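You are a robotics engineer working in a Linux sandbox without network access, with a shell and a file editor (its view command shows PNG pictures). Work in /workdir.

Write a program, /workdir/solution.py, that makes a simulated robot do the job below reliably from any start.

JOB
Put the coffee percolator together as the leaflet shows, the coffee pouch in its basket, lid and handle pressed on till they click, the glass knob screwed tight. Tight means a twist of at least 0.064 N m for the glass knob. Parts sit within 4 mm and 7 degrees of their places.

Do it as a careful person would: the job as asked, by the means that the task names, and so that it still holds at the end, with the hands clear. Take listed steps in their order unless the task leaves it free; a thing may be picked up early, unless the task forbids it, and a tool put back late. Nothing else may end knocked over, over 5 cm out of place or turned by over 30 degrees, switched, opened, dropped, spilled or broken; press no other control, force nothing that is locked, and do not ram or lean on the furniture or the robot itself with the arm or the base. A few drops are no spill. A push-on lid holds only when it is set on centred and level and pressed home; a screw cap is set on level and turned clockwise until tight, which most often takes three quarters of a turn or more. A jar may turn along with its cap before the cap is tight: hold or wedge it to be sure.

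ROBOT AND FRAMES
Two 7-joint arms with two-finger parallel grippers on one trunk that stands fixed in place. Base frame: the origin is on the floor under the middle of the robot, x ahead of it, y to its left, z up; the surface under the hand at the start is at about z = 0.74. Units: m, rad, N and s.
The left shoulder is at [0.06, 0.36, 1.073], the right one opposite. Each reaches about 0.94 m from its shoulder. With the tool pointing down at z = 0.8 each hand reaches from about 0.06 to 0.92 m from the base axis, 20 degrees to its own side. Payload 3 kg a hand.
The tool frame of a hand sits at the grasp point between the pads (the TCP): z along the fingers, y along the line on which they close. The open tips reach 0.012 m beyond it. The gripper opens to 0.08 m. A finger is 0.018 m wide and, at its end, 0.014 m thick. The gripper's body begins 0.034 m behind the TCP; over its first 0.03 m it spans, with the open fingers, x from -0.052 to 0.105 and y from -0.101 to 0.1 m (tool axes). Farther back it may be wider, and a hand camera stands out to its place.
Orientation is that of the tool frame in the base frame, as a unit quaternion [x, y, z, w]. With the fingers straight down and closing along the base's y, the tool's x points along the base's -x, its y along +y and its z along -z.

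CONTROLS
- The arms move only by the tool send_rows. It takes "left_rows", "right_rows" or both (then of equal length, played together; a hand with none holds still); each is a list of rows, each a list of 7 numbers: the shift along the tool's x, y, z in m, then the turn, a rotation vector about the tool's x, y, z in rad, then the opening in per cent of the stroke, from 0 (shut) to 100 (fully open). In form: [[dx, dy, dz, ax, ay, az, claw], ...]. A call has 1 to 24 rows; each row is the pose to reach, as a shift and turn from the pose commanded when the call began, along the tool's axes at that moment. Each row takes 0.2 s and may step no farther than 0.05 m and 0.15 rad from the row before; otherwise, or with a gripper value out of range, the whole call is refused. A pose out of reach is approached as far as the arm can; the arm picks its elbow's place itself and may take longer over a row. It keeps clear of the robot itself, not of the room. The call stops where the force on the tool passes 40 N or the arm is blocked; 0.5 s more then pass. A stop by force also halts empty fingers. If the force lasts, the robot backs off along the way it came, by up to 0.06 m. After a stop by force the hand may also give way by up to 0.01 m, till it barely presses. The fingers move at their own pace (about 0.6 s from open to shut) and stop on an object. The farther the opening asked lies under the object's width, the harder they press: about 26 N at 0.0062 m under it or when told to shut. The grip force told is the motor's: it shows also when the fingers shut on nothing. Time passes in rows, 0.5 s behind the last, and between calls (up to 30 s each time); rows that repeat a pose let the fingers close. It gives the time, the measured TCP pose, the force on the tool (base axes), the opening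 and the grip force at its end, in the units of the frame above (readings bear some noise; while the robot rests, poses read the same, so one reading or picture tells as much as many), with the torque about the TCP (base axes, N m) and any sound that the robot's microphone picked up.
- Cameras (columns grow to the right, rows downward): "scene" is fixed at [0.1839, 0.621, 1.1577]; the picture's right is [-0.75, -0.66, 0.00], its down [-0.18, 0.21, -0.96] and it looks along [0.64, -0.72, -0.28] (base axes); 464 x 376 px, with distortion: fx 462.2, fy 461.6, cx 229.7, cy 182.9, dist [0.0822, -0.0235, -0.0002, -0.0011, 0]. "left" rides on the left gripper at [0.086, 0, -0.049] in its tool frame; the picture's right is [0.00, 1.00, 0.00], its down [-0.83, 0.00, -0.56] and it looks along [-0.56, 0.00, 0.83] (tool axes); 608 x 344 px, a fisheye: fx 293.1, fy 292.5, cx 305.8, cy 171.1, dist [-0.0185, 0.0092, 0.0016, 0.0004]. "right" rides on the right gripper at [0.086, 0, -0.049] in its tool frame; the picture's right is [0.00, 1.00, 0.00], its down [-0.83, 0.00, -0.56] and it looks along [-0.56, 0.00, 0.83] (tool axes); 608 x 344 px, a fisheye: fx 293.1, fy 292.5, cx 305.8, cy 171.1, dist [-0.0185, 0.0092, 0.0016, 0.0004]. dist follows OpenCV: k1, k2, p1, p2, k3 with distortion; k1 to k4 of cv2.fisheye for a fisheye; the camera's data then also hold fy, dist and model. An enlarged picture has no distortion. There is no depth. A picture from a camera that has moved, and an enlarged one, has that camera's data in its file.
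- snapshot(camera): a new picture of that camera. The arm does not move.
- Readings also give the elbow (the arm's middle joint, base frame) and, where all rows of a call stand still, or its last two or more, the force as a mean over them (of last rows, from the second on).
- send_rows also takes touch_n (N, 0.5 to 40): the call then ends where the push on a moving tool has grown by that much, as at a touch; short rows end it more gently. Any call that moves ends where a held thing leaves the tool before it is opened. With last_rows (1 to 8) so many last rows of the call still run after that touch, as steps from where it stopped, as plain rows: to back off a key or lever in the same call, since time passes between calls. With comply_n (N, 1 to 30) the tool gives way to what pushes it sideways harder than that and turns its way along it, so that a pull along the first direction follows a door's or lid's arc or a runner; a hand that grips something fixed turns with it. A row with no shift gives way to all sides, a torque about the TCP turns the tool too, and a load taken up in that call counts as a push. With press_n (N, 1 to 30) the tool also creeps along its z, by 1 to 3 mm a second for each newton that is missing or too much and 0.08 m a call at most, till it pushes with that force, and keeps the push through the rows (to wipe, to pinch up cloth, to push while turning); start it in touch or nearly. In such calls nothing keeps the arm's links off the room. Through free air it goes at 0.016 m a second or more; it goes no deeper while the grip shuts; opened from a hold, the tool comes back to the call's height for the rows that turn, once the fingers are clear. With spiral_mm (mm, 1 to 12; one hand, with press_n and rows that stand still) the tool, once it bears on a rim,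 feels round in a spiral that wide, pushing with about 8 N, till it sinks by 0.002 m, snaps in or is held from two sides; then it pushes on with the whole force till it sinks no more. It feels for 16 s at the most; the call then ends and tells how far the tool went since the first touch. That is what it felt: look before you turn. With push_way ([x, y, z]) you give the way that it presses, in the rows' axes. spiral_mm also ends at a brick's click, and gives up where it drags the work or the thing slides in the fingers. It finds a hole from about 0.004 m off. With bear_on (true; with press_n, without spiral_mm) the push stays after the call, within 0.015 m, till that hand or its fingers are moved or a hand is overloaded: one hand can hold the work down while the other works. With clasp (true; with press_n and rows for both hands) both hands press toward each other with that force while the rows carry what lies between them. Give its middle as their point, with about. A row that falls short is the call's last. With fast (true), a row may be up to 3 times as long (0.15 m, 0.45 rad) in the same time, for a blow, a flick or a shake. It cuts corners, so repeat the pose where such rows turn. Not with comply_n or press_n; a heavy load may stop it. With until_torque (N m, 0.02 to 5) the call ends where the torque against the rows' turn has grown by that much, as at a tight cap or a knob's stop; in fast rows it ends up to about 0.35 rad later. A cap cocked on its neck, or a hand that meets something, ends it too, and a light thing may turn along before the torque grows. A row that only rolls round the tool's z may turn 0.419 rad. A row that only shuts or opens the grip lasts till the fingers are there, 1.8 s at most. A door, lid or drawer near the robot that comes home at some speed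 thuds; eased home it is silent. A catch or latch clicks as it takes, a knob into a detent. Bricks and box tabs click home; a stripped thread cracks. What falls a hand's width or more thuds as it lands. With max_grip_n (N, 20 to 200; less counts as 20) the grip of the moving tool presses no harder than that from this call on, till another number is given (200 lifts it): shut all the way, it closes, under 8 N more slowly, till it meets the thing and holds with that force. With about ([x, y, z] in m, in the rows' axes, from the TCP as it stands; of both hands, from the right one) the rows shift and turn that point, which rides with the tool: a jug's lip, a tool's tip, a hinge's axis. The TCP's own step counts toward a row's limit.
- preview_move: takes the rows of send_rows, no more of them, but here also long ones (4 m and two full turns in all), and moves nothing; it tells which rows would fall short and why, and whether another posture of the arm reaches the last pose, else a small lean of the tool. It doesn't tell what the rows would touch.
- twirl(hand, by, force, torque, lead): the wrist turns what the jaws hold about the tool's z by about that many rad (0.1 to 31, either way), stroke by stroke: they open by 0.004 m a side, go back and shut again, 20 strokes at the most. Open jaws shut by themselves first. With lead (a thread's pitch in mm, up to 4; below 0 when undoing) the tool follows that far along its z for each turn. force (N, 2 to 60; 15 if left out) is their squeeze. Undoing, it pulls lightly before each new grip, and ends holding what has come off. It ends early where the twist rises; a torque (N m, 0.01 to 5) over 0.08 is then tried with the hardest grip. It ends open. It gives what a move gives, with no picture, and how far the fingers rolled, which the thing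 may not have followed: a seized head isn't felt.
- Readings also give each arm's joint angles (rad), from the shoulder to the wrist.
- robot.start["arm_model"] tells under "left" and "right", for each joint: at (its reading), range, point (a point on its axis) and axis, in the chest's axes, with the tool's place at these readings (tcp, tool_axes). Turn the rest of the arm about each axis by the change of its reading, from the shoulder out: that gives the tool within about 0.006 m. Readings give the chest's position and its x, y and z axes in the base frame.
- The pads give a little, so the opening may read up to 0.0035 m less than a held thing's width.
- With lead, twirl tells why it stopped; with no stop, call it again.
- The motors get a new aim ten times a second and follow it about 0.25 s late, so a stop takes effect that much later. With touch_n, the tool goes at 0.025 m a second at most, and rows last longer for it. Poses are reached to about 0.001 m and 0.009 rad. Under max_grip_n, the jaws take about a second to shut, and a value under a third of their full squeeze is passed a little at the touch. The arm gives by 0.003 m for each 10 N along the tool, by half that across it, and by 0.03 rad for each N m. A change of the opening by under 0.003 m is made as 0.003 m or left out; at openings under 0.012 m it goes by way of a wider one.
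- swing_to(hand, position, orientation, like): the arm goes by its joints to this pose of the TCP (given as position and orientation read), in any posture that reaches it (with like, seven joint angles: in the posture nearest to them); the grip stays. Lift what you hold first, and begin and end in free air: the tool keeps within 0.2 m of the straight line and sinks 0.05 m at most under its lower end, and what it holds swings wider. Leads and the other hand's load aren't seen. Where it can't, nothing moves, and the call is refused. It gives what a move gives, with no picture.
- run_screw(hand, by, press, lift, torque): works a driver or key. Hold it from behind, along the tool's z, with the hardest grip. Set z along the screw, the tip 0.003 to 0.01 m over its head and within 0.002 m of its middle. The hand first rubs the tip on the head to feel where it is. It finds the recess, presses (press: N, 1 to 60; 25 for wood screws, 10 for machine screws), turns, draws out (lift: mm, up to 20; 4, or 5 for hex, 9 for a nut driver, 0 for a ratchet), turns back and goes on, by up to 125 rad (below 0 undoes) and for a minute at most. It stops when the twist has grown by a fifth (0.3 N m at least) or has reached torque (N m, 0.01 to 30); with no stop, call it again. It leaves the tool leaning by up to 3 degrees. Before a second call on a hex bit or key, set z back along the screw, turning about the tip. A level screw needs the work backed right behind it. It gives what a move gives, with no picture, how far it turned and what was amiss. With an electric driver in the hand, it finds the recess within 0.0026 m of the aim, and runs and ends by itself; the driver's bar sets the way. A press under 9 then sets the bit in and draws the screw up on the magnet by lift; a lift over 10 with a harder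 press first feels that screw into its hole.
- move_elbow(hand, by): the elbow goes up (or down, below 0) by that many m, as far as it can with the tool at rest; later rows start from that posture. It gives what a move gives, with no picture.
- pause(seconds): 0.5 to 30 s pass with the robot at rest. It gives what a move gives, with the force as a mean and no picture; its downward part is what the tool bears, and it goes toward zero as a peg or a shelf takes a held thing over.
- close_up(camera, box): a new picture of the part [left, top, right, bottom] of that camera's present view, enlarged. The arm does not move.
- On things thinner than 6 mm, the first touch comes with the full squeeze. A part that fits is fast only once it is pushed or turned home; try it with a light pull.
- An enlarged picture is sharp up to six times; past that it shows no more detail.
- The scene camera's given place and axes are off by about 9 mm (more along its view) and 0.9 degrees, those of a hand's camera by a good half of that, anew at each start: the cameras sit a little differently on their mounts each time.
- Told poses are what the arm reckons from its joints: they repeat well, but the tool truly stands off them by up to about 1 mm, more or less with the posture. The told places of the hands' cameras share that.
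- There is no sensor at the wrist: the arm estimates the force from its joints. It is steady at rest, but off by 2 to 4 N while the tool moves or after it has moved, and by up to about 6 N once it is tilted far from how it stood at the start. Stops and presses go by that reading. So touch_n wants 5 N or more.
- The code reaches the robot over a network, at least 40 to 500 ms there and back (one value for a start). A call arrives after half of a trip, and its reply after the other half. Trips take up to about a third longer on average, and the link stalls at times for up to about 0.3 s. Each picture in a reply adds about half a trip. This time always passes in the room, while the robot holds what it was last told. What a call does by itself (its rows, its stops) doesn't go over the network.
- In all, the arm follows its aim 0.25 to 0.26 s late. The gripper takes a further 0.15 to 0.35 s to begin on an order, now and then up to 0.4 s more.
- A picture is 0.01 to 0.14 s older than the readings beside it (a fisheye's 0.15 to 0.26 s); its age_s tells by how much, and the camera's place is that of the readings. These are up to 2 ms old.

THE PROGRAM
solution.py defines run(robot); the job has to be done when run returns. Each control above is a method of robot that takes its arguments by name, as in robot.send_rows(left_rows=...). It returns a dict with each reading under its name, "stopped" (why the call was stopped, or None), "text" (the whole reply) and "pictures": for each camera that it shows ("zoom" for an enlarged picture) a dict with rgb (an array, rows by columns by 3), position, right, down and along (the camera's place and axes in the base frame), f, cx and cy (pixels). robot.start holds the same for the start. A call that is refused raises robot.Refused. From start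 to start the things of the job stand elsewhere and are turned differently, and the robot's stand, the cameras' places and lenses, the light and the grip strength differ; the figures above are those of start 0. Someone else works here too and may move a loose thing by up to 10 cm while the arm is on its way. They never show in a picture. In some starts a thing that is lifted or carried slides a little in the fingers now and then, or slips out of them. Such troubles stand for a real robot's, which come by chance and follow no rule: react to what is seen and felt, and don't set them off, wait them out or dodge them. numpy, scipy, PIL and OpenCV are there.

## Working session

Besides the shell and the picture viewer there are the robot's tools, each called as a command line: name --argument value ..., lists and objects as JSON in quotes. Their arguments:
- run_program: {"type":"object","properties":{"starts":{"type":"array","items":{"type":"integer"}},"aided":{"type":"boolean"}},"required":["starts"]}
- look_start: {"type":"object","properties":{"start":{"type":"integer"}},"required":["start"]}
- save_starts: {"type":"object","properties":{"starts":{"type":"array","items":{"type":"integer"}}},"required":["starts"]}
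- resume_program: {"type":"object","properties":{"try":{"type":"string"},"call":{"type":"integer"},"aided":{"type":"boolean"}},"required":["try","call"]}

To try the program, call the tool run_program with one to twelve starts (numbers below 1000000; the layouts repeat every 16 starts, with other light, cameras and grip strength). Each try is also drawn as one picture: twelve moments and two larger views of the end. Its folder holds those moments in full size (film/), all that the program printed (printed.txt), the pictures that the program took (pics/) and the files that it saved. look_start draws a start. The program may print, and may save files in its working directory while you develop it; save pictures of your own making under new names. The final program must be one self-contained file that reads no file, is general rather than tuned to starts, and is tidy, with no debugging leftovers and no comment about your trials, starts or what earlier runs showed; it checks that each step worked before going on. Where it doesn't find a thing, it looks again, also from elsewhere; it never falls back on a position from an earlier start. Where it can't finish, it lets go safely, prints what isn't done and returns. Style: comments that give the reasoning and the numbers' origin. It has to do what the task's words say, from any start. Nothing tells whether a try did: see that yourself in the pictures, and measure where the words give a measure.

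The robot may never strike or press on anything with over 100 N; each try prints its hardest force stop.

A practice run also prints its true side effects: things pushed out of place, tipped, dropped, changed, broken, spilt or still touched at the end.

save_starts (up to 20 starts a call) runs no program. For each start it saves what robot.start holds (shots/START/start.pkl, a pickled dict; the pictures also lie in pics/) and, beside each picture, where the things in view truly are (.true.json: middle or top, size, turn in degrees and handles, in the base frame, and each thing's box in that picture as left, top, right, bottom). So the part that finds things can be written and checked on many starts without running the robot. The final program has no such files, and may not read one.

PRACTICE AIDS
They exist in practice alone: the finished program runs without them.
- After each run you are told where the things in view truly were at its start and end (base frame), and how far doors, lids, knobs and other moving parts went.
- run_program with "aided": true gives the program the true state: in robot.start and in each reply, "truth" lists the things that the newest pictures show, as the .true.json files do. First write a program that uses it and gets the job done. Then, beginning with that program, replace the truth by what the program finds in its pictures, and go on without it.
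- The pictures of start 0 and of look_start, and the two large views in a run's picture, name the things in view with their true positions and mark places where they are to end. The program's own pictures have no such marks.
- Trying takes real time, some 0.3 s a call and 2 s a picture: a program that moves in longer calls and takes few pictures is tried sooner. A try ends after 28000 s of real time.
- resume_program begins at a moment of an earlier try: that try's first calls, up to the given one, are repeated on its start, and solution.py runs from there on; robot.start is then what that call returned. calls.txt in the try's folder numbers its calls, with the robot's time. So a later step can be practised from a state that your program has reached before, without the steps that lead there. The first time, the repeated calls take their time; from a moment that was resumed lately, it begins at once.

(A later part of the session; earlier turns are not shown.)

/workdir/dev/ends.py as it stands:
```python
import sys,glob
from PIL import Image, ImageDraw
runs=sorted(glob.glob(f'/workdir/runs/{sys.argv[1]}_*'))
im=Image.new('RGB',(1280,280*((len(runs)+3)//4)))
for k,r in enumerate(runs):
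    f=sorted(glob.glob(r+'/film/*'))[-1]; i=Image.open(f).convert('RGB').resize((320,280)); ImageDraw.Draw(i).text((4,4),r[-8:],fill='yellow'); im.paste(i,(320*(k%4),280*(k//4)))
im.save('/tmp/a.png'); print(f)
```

run_program --starts '[348,349,350,351,352,353,354,355,356,357,358,359]' --aided false

```text
start 348: the program ran to its end; ended at 1188 s after 605 calls; force stops 0; side effects: none; picture: runs/080_start348/film.png
truly, at the start (base frame, m): percolator pot middle [0.688, -0.04, 0.809], turned -155.0 degrees; pump stem middle [0.595, 0.155, 0.811], turned -50.0 degrees; basket spring middle [0.626, 0.231, 0.749], turned 160.0 degrees; coffee basket middle [0.758, 0.133, 0.76], turned 94.0 degrees; coffee pouch middle [0.635, 0.335, 0.753], turned -78.0 degrees; spreader plate middle [0.609, -0.261, 0.748], turned -60.0 degrees; percolator lid middle [0.742, -0.259, 0.756], turned 8.0 degrees; glass knob middle [0.828, -0.348, 0.756], turned -91.0 degrees; wooden handle middle [0.571, -0.377, 0.753], turned -91.0 degrees
truly, at the end (base frame, m): percolator pot middle [0.698, -0.034, 0.809], turned -102.0 degrees; pump stem middle [0.698, -0.037, 0.815], turned 160.0 degrees; basket spring middle [0.697, -0.036, 0.815], turned -63.0 degrees; coffee basket middle [0.698, -0.036, 0.844], turned -123.0 degrees; coffee pouch middle [0.698, -0.036, 0.84], turned 95.0 degrees; spreader plate middle [0.698, -0.036, 0.872], turned -152.0 degrees; percolator lid middle [0.698, -0.036, 0.887], turned -25.0 degrees; glass knob middle [0.698, -0.036, 0.913], turned 138.0 degrees; wooden handle middle [0.68, -0.12, 0.817], turned -79.0 degrees; burner grate middle [0.735, 0.728, 0.965], turned 0.0 degrees; burner cap middle [0.734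, 0.728, 0.954], turned 0.0 degrees
truly, parts that move: red gift box left inner wall turns from 90 (shut) to 0 (open) degrees: -0 at the start, -0 to -0 on the way, -0 at the end; red gift box left wall top turns from 90 (shut) to 0 (open) degrees: -0 at the start, -0 to -0 on the way, -0 at the end
Trouble: the fingers shut on 0 mm, which isn't the basket.
Trouble: the handle is not in the fingers.
Trouble: the handle is not in the fingers.
The percolator is put together.

start 349: the program ran to its end; ended at 1098 s after 495 calls; force stops 0; side effects: none; picture: runs/080_start349/film.png
truly, at the start (base frame, m): percolator pot middle [0.741, -0.049, 0.809], turned 119.0 degrees; pump stem middle [0.751, 0.122, 0.811], turned 140.0 degrees; basket spring middle [0.629, 0.168, 0.749], turned -16.0 degrees; coffee basket middle [0.687, 0.298, 0.76], turned -138.0 degrees; coffee pouch middle [0.872, 0.16, 0.753], turned -165.0 degrees; spreader plate middle [0.642, -0.35, 0.748], turned 174.0 degrees; percolator lid middle [0.797, -0.258, 0.756], turned 176.0 degrees; glass knob middle [0.582, -0.098, 0.756], turned -134.0 degrees; wooden handle middle [0.752, -0.383, 0.753], turned -6.0 degrees
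truly, at the end (base frame, m): percolator pot middle [0.707, -0.012, 0.809], turned -88.0 degrees; pump stem middle [0.707, -0.014, 0.815], turned 20.0 degrees; basket spring middle [0.707, -0.014, 0.815], turned 0.0 degrees; coffee basket middle [0.707, -0.014, 0.844], turned 90.0 degrees; coffee pouch middle [0.708, -0.013, 0.84], turned 41.0 degrees; spreader plate middle [0.707, -0.014, 0.872], turned -120.0 degrees; percolator lid middle [0.707, -0.014, 0.887], turned -96.0 degrees; glass knob middle [0.707, -0.014, 0.913], turned 18.0 degrees; wooden handle middle [0.71, -0.1, 0.817], turned -99.0 degrees; burner grate middle [0.735, 0.728, 0.965], turned 0.0 degrees
truly, parts that move: red gift box left inner wall turns from 90 (shut) to 0 (open) degrees: -0 at the start, -0 to -0 on the way, -0 at the end; red gift box left wall top turns from 90 (shut) to 0 (open) degrees: -0 at the start, -0 to -0 on the way, -0 at the end; red gift box left back ear turns from 90 (shut) to 0 (open) degrees: 0 at the start, 0 to 0 on the way, 0 at the end; red gift box left outer wall turns from 90 (shut) to 0 (open) degrees: -0 at the start, -0 to -0 on the way, -0 at the end
Trouble: the lid is not in the fingers.
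The percolator is put together.

start 350: the program ran to its end; ended at 1051 s after 545 calls; force stops 0; side effects: none; picture: runs/080_start350/film.png
truly, at the start (base frame, m): percolator pot middle [0.765, -0.029, 0.809], turned -72.0 degrees; pump stem middle [0.606, -0.149, 0.811], turned -22.0 degrees; basket spring middle [0.845, 0.28, 0.749], turned 140.0 degrees; coffee basket middle [0.67, 0.211, 0.76], turned -153.0 degrees; coffee pouch middle [0.808, 0.178, 0.753], turned -161.0 degrees; spreader plate middle [0.707, -0.311, 0.748], turned 41.0 degrees; percolator lid middle [0.837, -0.339, 0.756], turned -90.0 degrees; glass knob middle [0.697, -0.46, 0.756], turned 6.0 degrees; wooden handle middle [0.796, -0.426, 0.753], turned -36.0 degrees
truly, at the end (base frame, m): percolator pot middle [0.658, 0.017, 0.809], turned -105.0 degrees; pump stem middle [0.657, 0.014, 0.815], turned -120.0 degrees; basket spring middle [0.658, 0.014, 0.815], turned -174.0 degrees; coffee basket middle [0.657, 0.014, 0.844], turned -117.0 degrees; coffee pouch middle [0.656, 0.013, 0.84], turned -139.0 degrees; spreader plate middle [0.657, 0.014, 0.872], turned -82.0 degrees; percolator lid middle [0.657, 0.015, 0.887], turned 170.0 degrees; glass knob middle [0.657, 0.015, 0.913], turned 27.0 degrees; wooden handle middle [0.635, -0.068, 0.817], turned -81.0 degrees; burner grate middle [0.735, 0.728, 0.965], turned 0.0 degrees; burner cap middle [0.734, 0.728, 0.954], turned 0.0 degrees
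truly, parts that move: red gift box left inner wall turns from 90 (shut) to 0 (open) degrees: -0 at the start, -0 to -0 on the way, -0 at the end; red gift box left wall top turns from 90 (shut) to 0 (open) degrees: -0 at the start, -0 to -0 on the way, -0 at the end; red gift box left outer wall turns from 90 (shut) to 0 (open) degrees: -0 at the start, -0 to -0 on the way, -0 at the end; red gift box left back ear turns from 90 (shut) to 0 (open) degrees: 0 at the start, 0 to 0 on the way, 0 at the end; red gift box left front ear turns from 90 (shut) to 0 (open) degrees: -0 at the start, -0 to -0 on the way, -0 at the end; red gift box left lid wing turns from 90 (shut) to 0 (open) degrees: 0 at the start, 0 to 0 on the way, 0 at the end
Trouble: the right hand met something on its way down.
Trouble: the handle is not in the fingers.
The percolator is put together.

start 351: the program ran to its end; ended at 960 s after 517 calls; force stops 0; side effects: none; picture: runs/080_start351/film.png
truly, at the start (base frame, m): percolator pot middle [0.658, -0.363, 0.809], turned 75.0 degrees; pump stem middle [0.792, 0.07, 0.811], turned -55.0 degrees; basket spring middle [0.719, -0.024, 0.749], turned 48.0 degrees; coffee basket middle [0.597, 0.127, 0.76], turned -150.0 degrees; coffee pouch middle [0.648, 0.255, 0.753], turned 82.0 degrees; spreader plate middle [0.823, -0.296, 0.748], turned -110.0 degrees; percolator lid middle [0.83, -0.447, 0.756], turned -37.0 degrees; glass knob middle [0.737, -0.117, 0.756], turned -11.0 degrees; wooden handle middle [0.855, -0.029, 0.753], turned -143.0 degrees
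truly, at the end (base frame, m): percolator pot middle [0.619, -0.144, 0.809], turned -104.0 degrees; pump stem middle [0.618, -0.146, 0.815], turned -169.0 degrees; basket spring middle [0.618, -0.147, 0.815], turned -170.0 degrees; coffee basket middle [0.618, -0.146, 0.844], turned 177.0 degrees; coffee pouch middle [0.62, -0.146, 0.84], turned -29.0 degrees; spreader plate middle [0.618, -0.146, 0.872], turned 22.0 degrees; percolator lid middle [0.619, -0.146, 0.887], turned 87.0 degrees; glass knob middle [0.619, -0.146, 0.913], turned 42.0 degrees; wooden handle middle [0.598, -0.23, 0.817], turned -40.0 degrees; burner grate middle [0.735, 0.678, 0.965], turned 0.0 degrees; burner cap middle [0.734, 0.678, 0.954], turned 0.0 degrees
truly, parts that move: red gift box left inner wall turns from 90 (shut) to 0 (open) degrees: -0 at the start, -0 to -0 on the way, -0 at the end; red gift box left wall top turns from 90 (shut) to 0 (open) degrees: -0 at the start, -0 to -0 on the way, -0 at the end; red gift box left back ear turns from 90 (shut) to 0 (open) degrees: 0 at the start, 0 to 0 on the way, 0 at the end
Trouble: the handle is not in the fingers.
The percolator is put together.

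start 352: the program ran to its end; ended at 923 s after 489 calls; force stops 0; side effects: none; picture: runs/080_start352/film.png
truly, at the start (base frame, m): percolator pot middle [0.68, -0.021, 0.809], turned 46.0 degrees; pump stem middle [0.736, 0.21, 0.811], turned 137.0 degrees; basket spring middle [0.709, 0.136, 0.749], turned 103.0 degrees; coffee basket middle [0.864, 0.112, 0.76], turned -179.0 degrees; coffee pouch middle [0.848, 0.255, 0.753], turned 118.0 degrees; spreader plate middle [0.619, -0.358, 0.748], turned 165.0 degrees; percolator lid middle [0.758, -0.317, 0.756], turned -27.0 degrees; glass knob middle [0.704, -0.452, 0.756], turned 92.0 degrees; wooden handle middle [0.854, -0.064, 0.753], turned 90.0 degrees
truly, at the end (base frame, m): percolator pot middle [0.681, -0.019, 0.809], turned -104.0 degrees; pump stem middle [0.68, -0.022, 0.815], turned 73.0 degrees; basket spring middle [0.68, -0.023, 0.815], turned -4.0 degrees; coffee basket middle [0.68, -0.023, 0.844], turned -142.0 degrees; coffee pouch middle [0.681, -0.024, 0.84], turned 63.0 degrees; spreader plate middle [0.68, -0.022, 0.872], turned -68.0 degrees; percolator lid middle [0.681, -0.022, 0.887], turned 117.0 degrees; glass knob middle [0.681, -0.022, 0.913], turned -6.0 degrees; wooden handle middle [0.659, -0.105, 0.817], turned -81.0 degrees; burner grate middle [0.735, 0.728, 0.965], turned 0.0 degrees; burner cap middle [0.734, 0.728, 0.954], turned 0.0 degrees
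truly, parts that move: red gift box left inner wall turns from 90 (shut) to 0 (open) degrees: -0 at the start, -0 to -0 on the way, -0 at the end; red gift box left wall top turns from 90 (shut) to 0 (open) degrees: -0 at the start, -0 to -0 on the way, -0 at the end; red gift box left outer wall turns from 90 (shut) to 0 (open) degrees: -0 at the start, -0 to -0 on the way, -0 at the end; red gift box left back ear turns from 90 (shut) to 0 (open) degrees: 0 at the start, 0 to 0 on the way, 0 at the end; red gift box left front ear turns from 90 (shut) to 0 (open) degrees: -0 at the start, -0 to -0 on the way, -0 at the end; red gift box left lid wing turns from 90 (shut) to 0 (open) degrees: 0 at the start, 0 to 0 on the way, 0 at the end
Trouble: the fingers shut on 0 mm, which isn't the lid.
The percolator is put together.

start 353: the program ran to its end; ended at 1023 s after 464 calls; force stops 0; side effects: none; picture: runs/080_start353/film.png
truly, at the start (base frame, m): percolator pot middle [0.771, -0.012, 0.809], turned -47.0 degrees; pump stem middle [0.598, 0.026, 0.811], turned -23.0 degrees; basket spring middle [0.733, 0.147, 0.749], turned -54.0 degrees; coffee basket middle [0.619, 0.191, 0.76], turned 45.0 degrees; coffee pouch middle [0.847, 0.199, 0.753], turned 144.0 degrees; spreader plate middle [0.721, -0.269, 0.748], turned 118.0 degrees; percolator lid middle [0.902, -0.393, 0.756], turned 2.0 degrees; glass knob middle [0.736, -0.395, 0.756], turned 19.0 degrees; wooden handle middle [0.618, -0.224, 0.753], turned 80.0 degrees
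truly, at the end (base frame, m): percolator pot middle [0.712, -0.023, 0.809], turned -123.0 degrees; pump stem middle [0.711, -0.025, 0.815], turned 11.0 degrees; basket spring middle [0.712, -0.025, 0.815], turned -42.0 degrees; coffee basket middle [0.712, -0.025, 0.844], turned 121.0 degrees; coffee pouch middle [0.711, -0.024, 0.84], turned 141.0 degrees; spreader plate middle [0.712, -0.025, 0.872], turned -74.0 degrees; percolator lid middle [0.711, -0.024, 0.887], turned -180.0 degrees; glass knob middle [0.711, -0.024, 0.913], turned -9.0 degrees; wooden handle middle [0.663, -0.096, 0.817], turned -103.0 degrees; burner grate middle [0.735, 0.728, 0.965], turned 0.0 degrees; burner cap middle [0.734, 0.728, 0.954], turned 0.0 degrees
truly, parts that move: red gift box left inner wall turns from 90 (shut) to 0 (open) degrees: -0 at the start, -0 to -0 on the way, -0 at the end; red gift box left lid wing turns from 90 (shut) to 0 (open) degrees: 0 at the start, 0 to 0 on the way, 0 at the end; red gift box left wall top turns from 90 (shut) to 0 (open) degrees: -0 at the start, -0 to -0 on the way, -0 at the end; red gift box left back ear turns from 90 (shut) to 0 (open) degrees: 0 at the start, 0 to 0 on the way, 0 at the end; red gift box left outer wall turns from 90 (shut) to 0 (open) degrees: -0 at the start, -0 to -0 on the way, -0 at the end
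The percolator is put together.

start 354: the program ran to its end; ended at 2574 s after 933 calls; force stops 0; side effects: none; picture: runs/080_start354/film.png
truly, at the start (base frame, m): percolator pot middle [0.695, -0.063, 0.809], turned -7.0 degrees; pump stem middle [0.767, 0.091, 0.811], turned -100.0 degrees; basket spring middle [0.845, -0.007, 0.749], turned -70.0 degrees; coffee basket middle [0.691, 0.241, 0.76], turned -136.0 degrees; coffee pouch middle [0.606, 0.067, 0.753], turned -77.0 degrees; spreader plate middle [0.807, -0.446, 0.748], turned 122.0 degrees; percolator lid middle [0.812, -0.249, 0.756], turned 86.0 degrees; glass knob middle [0.712, -0.261, 0.756], turned 53.0 degrees; wooden handle middle [0.616, -0.388, 0.753], turned -23.0 degrees
truly, at the end (base frame, m): percolator pot middle [0.673, -0.073, 0.809], turned -8.0 degrees; pump stem middle [0.702, -0.075, 0.821], turned -22.0 degrees; basket spring middle [0.775, 0.112, 0.747], turned -8.0 degrees; coffee basket middle [0.691, 0.241, 0.76], turned -136.0 degrees; coffee pouch middle [0.606, 0.067, 0.753], turned -77.0 degrees; spreader plate middle [0.807, -0.446, 0.748], turned 122.0 degrees; percolator lid middle [0.812, -0.249, 0.756], turned 86.0 degrees; glass knob middle [0.712, -0.261, 0.756], turned 53.0 degrees; wooden handle middle [0.616, -0.388, 0.753], turned -23.0 degrees; burner grate middle [0.735, 0.728, 0.965], turned 0.0 degrees; burner cap middle [0.734, 0.728, 0.954], turned 0.0 degrees
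truly, parts that move: red gift box left inner wall turns from 90 (shut) to 0 (open) degrees: -0 at the start, -0 to -0 on the way, -0 at the end; red gift box left wall top turns from 90 (shut) to 0 (open) degrees: -0 at the start, -0 to -0 on the way, -0 at the end
Trouble: the spring is not in the fingers.
Trouble: the stem is not in the fingers.
Trouble: no hand gets at the stem.
Trouble: no hand gets at the stem.
Trouble: no hand gets at the stem.
Trouble: no hand gets at the stem.
Trouble: the stem is not where it was seen.
Trouble: no hand gets at the stem.
Trouble: the stem is not where it was seen.
Trouble: no hand gets at the stem.
Trouble: no hand gets at the stem.
Trouble: the stem is nowhere to be seen.
Trouble: the stem is nowhere to be seen.
Not fitted: stem, spring, basket, pouch, plate, lid, knob, handle.

start 355: the program ran to its end; ended at 949 s after 502 calls; force stops 0; side effects: none; picture: runs/080_start355/film.png
truly, at the start (base frame, m): percolator pot middle [0.779, 0.019, 0.809], turned 57.0 degrees; pump stem middle [0.604, -0.047, 0.811], turned 18.0 degrees; basket spring middle [0.625, 0.034, 0.749], turned -47.0 degrees; coffee basket middle [0.629, 0.247, 0.76], turned -44.0 degrees; coffee pouch middle [0.795, 0.218, 0.753], turned 143.0 degrees; spreader plate middle [0.705, -0.161, 0.748], turned -9.0 degrees; percolator lid middle [0.762, -0.299, 0.756], turned -98.0 degrees; glass knob middle [0.896, -0.346, 0.756], turned 52.0 degrees; wooden handle middle [0.707, -0.429, 0.753], turned -19.0 degrees
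truly, at the end (base frame, m): percolator pot middle [0.706, -0.027, 0.809], turned -105.0 degrees; pump stem middle [0.706, -0.029, 0.815], turned 80.0 degrees; basket spring middle [0.707, -0.028, 0.815], turned -46.0 degrees; coffee basket middle [0.706, -0.029, 0.844], turned -45.0 degrees; coffee pouch middle [0.706, -0.028, 0.84], turned 73.0 degrees; spreader plate middle [0.706, -0.029, 0.872], turned 12.0 degrees; percolator lid middle [0.705, -0.029, 0.887], turned 18.0 degrees; glass knob middle [0.705, -0.029, 0.913], turned -88.0 degrees; wooden handle middle [0.683, -0.113, 0.817], turned -106.0 degrees; burner grate middle [0.735, 0.728, 0.965], turned 0.0 degrees; burner cap middle [0.734, 0.728, 0.954], turned 0.0 degrees
truly, parts that move: red gift box left inner wall turns from 90 (shut) to 0 (open) degrees: -0 at the start, -0 to -0 on the way, -0 at the end; red gift box left wall top turns from 90 (shut) to 0 (open) degrees: -0 at the start, -0 to -0 on the way, -0 at the end; red gift box left back ear turns from 90 (shut) to 0 (open) degrees: 0 at the start, 0 to 0 on the way, 0 at the end; red gift box left outer wall turns from 90 (shut) to 0 (open) degrees: -0 at the start, -0 to -0 on the way, -0 at the end; red gift box left front ear turns from 90 (shut) to 0 (open) degrees: -0 at the start, -0 to -0 on the way, -0 at the end
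Trouble: the stem is not in the fingers.
The percolator is put together.

start 356: the program ran to its end; ended at 888 s after 471 calls; force stops 0; side effects: none; picture: runs/080_start356/film.png
truly, at the start (base frame, m): percolator pot middle [0.781, -0.215, 0.809], turned -10.0 degrees; pump stem middle [0.863, 0.062, 0.811], turned -56.0 degrees; basket spring middle [0.59, -0.131, 0.749], turned -64.0 degrees; coffee basket middle [0.747, 0.126, 0.76], turned 137.0 degrees; coffee pouch middle [0.663, -0.021, 0.753], turned -105.0 degrees; spreader plate middle [0.595, -0.246, 0.748], turned 136.0 degrees; percolator lid middle [0.742, -0.4, 0.756], turned -24.0 degrees; glass knob middle [0.746, -0.534, 0.756], turned -154.0 degrees; wooden handle middle [0.616, -0.552, 0.753], turned -5.0 degrees
truly, at the end (base frame, m): percolator pot middle [0.619, 0.092, 0.809], turned -91.0 degrees; pump stem middle [0.62, 0.09, 0.815], turned -169.0 degrees; basket spring middle [0.621, 0.089, 0.815], turned 161.0 degrees; coffee basket middle [0.621, 0.09, 0.844], turned -143.0 degrees; coffee pouch middle [0.622, 0.089, 0.84], turned 23.0 degrees; spreader plate middle [0.62, 0.09, 0.872], turned -20.0 degrees; percolator lid middle [0.619, 0.09, 0.887], turned -164.0 degrees; glass knob middle [0.619, 0.09, 0.913], turned -163.0 degrees; wooden handle middle [0.619, 0.004, 0.817], turned -101.0 degrees; burner grate middle [0.735, 0.628, 0.965], turned 0.0 degrees; burner cap middle [0.734, 0.628, 0.954], turned 0.0 degrees
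truly, parts that move: red gift box left inner wall turns from 90 (shut) to 0 (open) degrees: -0 at the start, -0 to -0 on the way, -0 at the end; red gift box left wall top turns from 90 (shut) to 0 (open) degrees: -0 at the start, -0 to -0 on the way, -0 at the end; red gift box left outer wall turns from 90 (shut) to 0 (open) degrees: -0 at the start, -0 to -0 on the way, -0 at the end; red gift box left back ear turns from 90 (shut) to 0 (open) degrees: 0 at the start, 0 to 0 on the way, 0 at the end; red gift box left front ear turns from 90 (shut) to 0 (open) degrees: -0 at the start, -0 to -0 on the way, -0 at the end
The percolator is put together.

start 357: the program ran to its end; ended at 901 s after 487 calls; force stops 0; side effects: none; picture: runs/080_start357/film.png
truly, at the start (base frame, m): percolator pot middle [0.789, -0.115, 0.809], turned -93.0 degrees; pump stem middle [0.63, -0.112, 0.811], turned -76.0 degrees; basket spring middle [0.8, 0.018, 0.749], turned 2.0 degrees; coffee basket middle [0.681, 0.313, 0.76], turned -149.0 degrees; coffee pouch middle [0.751, 0.169, 0.753], turned -146.0 degrees; spreader plate middle [0.671, -0.335, 0.748], turned 2.0 degrees; percolator lid middle [0.797, -0.354, 0.756], turned -89.0 degrees; glass knob middle [0.69, -0.471, 0.756], turned 88.0 degrees; wooden handle middle [0.634, -0.219, 0.753], turned -49.0 degrees
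truly, at the end (base frame, m): percolator pot middle [0.644, 0.074, 0.809], turned -103.0 degrees; pump stem middle [0.643, 0.071, 0.815], turned -135.0 degrees; basket spring middle [0.643, 0.072, 0.815], turned 50.0 degrees; coffee basket middle [0.643, 0.071, 0.844], turned -80.0 degrees; coffee pouch middle [0.644, 0.072, 0.84], turned -6.0 degrees; spreader plate middle [0.643, 0.071, 0.872], turned -81.0 degrees; percolator lid middle [0.644, 0.071, 0.887], turned -171.0 degrees; glass knob middle [0.644, 0.071, 0.913], turned 136.0 degrees; wooden handle middle [0.624, -0.012, 0.817], turned -106.0 degrees; burner grate middle [0.735, 0.728, 0.965], turned 0.0 degrees
truly, parts that move: red gift box left inner wall turns from 90 (shut) to 0 (open) degrees: -0 at the start, -0 to -0 on the way, -0 at the end; red gift box left wall top turns from 90 (shut) to 0 (open) degrees: -0 at the start, -0 to -0 on the way, -0 at the end; red gift box left outer wall turns from 90 (shut) to 0 (open) degrees: -0 at the start, -0 to -0 on the way, -0 at the end; red gift box left back ear turns from 90 (shut) to 0 (open) degrees: 0 at the start, 0 to 0 on the way, 0 at the end; red gift box left front ear turns from 90 (shut) to 0 (open) degrees: -0 at the start, -0 to -0 on the way, -0 at the end; red gift box left lid wing turns from 90 (shut) to 0 (open) degrees: 0 at the start, 0 to 0 on the way, 0 at the end
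The percolator is put together.

start 358: the program ran to its end; ended at 1042 s after 515 calls; force stops 0; side effects: none; picture: runs/080_start358/film.png
truly, at the start (base frame, m): percolator pot middle [0.671, 0.03, 0.809], turned 85.0 degrees; pump stem middle [0.792, -0.066, 0.811], turned -2.0 degrees; basket spring middle [0.775, 0.097, 0.749], turned 19.0 degrees; coffee basket middle [0.646, 0.275, 0.76], turned 10.0 degrees; coffee pouch middle [0.762, 0.289, 0.753], turned 131.0 degrees; spreader plate middle [0.669, -0.404, 0.748], turned -159.0 degrees; percolator lid middle [0.743, -0.27, 0.756], turned -96.0 degrees; glass knob middle [0.699, -0.148, 0.756], turned -117.0 degrees; wooden handle middle [0.863, -0.189, 0.753], turned -135.0 degrees
truly, at the end (base frame, m): percolator pot middle [0.68, 0.039, 0.809], turned -103.0 degrees; pump stem middle [0.679, 0.037, 0.815], turned 83.0 degrees; basket spring middle [0.678, 0.037, 0.815], turned -10.0 degrees; coffee basket middle [0.679, 0.037, 0.844], turned -91.0 degrees; coffee pouch middle [0.679, 0.036, 0.84], turned 24.0 degrees; spreader plate middle [0.679, 0.037, 0.872], turned -56.0 degrees; percolator lid middle [0.68, 0.037, 0.887], turned -2.0 degrees; glass knob middle [0.68, 0.037, 0.913], turned 25.0 degrees; wooden handle middle [0.66, -0.047, 0.817], turned -80.0 degrees; burner grate middle [0.735, 0.728, 0.965], turned 0.0 degrees; burner cap middle [0.734, 0.728, 0.954], turned 0.0 degrees
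truly, parts that move: red gift box left inner wall turns from 90 (shut) to 0 (open) degrees: -0 at the start, -0 to -0 on the way, -0 at the end; red gift box left wall top turns from 90 (shut) to 0 (open) degrees: -0 at the start, -0 to -0 on the way, -0 at the end; red gift box left outer wall turns from 90 (shut) to 0 (open) degrees: -0 at the start, -0 to -0 on the way, -0 at the end; red gift box left front ear turns from 90 (shut) to 0 (open) degrees: -0 at the start, -0 to -0 on the way, -0 at the end; red gift box left back ear turns from 90 (shut) to 0 (open) degrees: 0 at the start, 0 to 0 on the way, 0 at the end
Trouble: the stem is not in the fingers.
Trouble: the lid is not in the fingers.
The percolator is put together.

start 359: the program ran to its end; ended at 1023 s after 559 calls; force stops 0; side effects: none; picture: runs/080_start359/film.png
truly, at the start (base frame, m): percolator pot middle [0.782, -0.105, 0.809], turned -79.0 degrees; pump stem middle [0.856, 0.126, 0.811], turned -125.0 degrees; basket spring middle [0.722, 0.105, 0.749], turned 158.0 degrees; coffee basket middle [0.704, 0.195, 0.76], turned -118.0 degrees; coffee pouch middle [0.602, 0.075, 0.753], turned 88.0 degrees; spreader plate middle [0.781, -0.289, 0.748], turned -136.0 degrees; percolator lid middle [0.735, -0.471, 0.756], turned -158.0 degrees; glass knob middle [0.627, -0.324, 0.756], turned 131.0 degrees; wooden handle middle [0.624, -0.14, 0.753], turned -53.0 degrees
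truly, at the end (base frame, m): percolator pot middle [0.719, -0.02, 0.809], turned -105.0 degrees; pump stem middle [0.719, -0.021, 0.815], turned -67.0 degrees; basket spring middle [0.72, -0.021, 0.815], turned 134.0 degrees; coffee basket middle [0.719, -0.021, 0.844], turned -48.0 degrees; coffee pouch middle [0.719, -0.019, 0.84], turned -131.0 degrees; spreader plate middle [0.719, -0.021, 0.872], turned 122.0 degrees; percolator lid middle [0.718, -0.022, 0.887], turned 118.0 degrees; glass knob middle [0.718, -0.022, 0.913], turned 151.0 degrees; wooden handle middle [0.696, -0.105, 0.817], turned -82.0 degrees; burner grate middle [0.735, 0.728, 0.965], turned 0.0 degrees; burner cap middle [0.734, 0.728, 0.954], turned 0.0 degrees
truly, parts that move: red gift box left inner wall turns from 90 (shut) to 0 (open) degrees: -0 at the start, -0 to -0 on the way, -0 at the end; red gift box left wall top turns from 90 (shut) to 0 (open) degrees: -0 at the start, -0 to -0 on the way, -0 at the end; red gift box left outer wall turns from 90 (shut) to 0 (open) degrees: -0 at the start, -0 to -0 on the way, -0 at the end; red gift box left back ear turns from 90 (shut) to 0 (open) degrees: 0 at the start, 0 to 0 on the way, 0 at the end; red gift box left lid wing turns from 90 (shut) to 0 (open) degrees: 0 at the start, 0 to 0 on the way, 0 at the end; red gift box left front ear turns from 90 (shut) to 0 (open) degrees: -0 at the start, -0 to -0 on the way, -0 at the end
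Trouble: the basket is not where it was seen.
The percolator is put together.
```

```bash
cd /workdir && python3 dev/ends.py 080; cat runs/080_start354/printed.txt; wc -l runs/080_start354/calls.txt; ls runs/080_start354 runs/080_start354/film; ls runs/080_start354/pics | wc -l
```

```text
/workdir/runs/080_start359/film/11_1023s.png
Trouble: the spring is not in the fingers.
Trouble: the stem is not in the fingers.
Trouble: no hand gets at the stem.
Trouble: no hand gets at the stem.
Trouble: no hand gets at the stem.
Trouble: no hand gets at the stem.
Trouble: the stem is not where it was seen.
Trouble: no hand gets at the stem.
Trouble: the stem is not where it was seen.
Trouble: no hand gets at the stem.
Trouble: no hand gets at the stem.
Trouble: the stem is nowhere to be seen.
Trouble: the stem is nowhere to be seen.
Not fitted: stem, spring, basket, pouch, plate, lid, knob, handle.
933 runs/080_start354/calls.txt
runs/080_start354:
calls.txt
film
film.png
pics
printed.txt
solution.py

runs/080_start354/film:
00_0s.png
01_59s.png
02_112s.png
03_197s.png
04_340s.png
05_552s.png
06_829s.png
07_1085s.png
08_1344s.png
09_1690s.png
10_2114s.png
11_2574s.png
448
```

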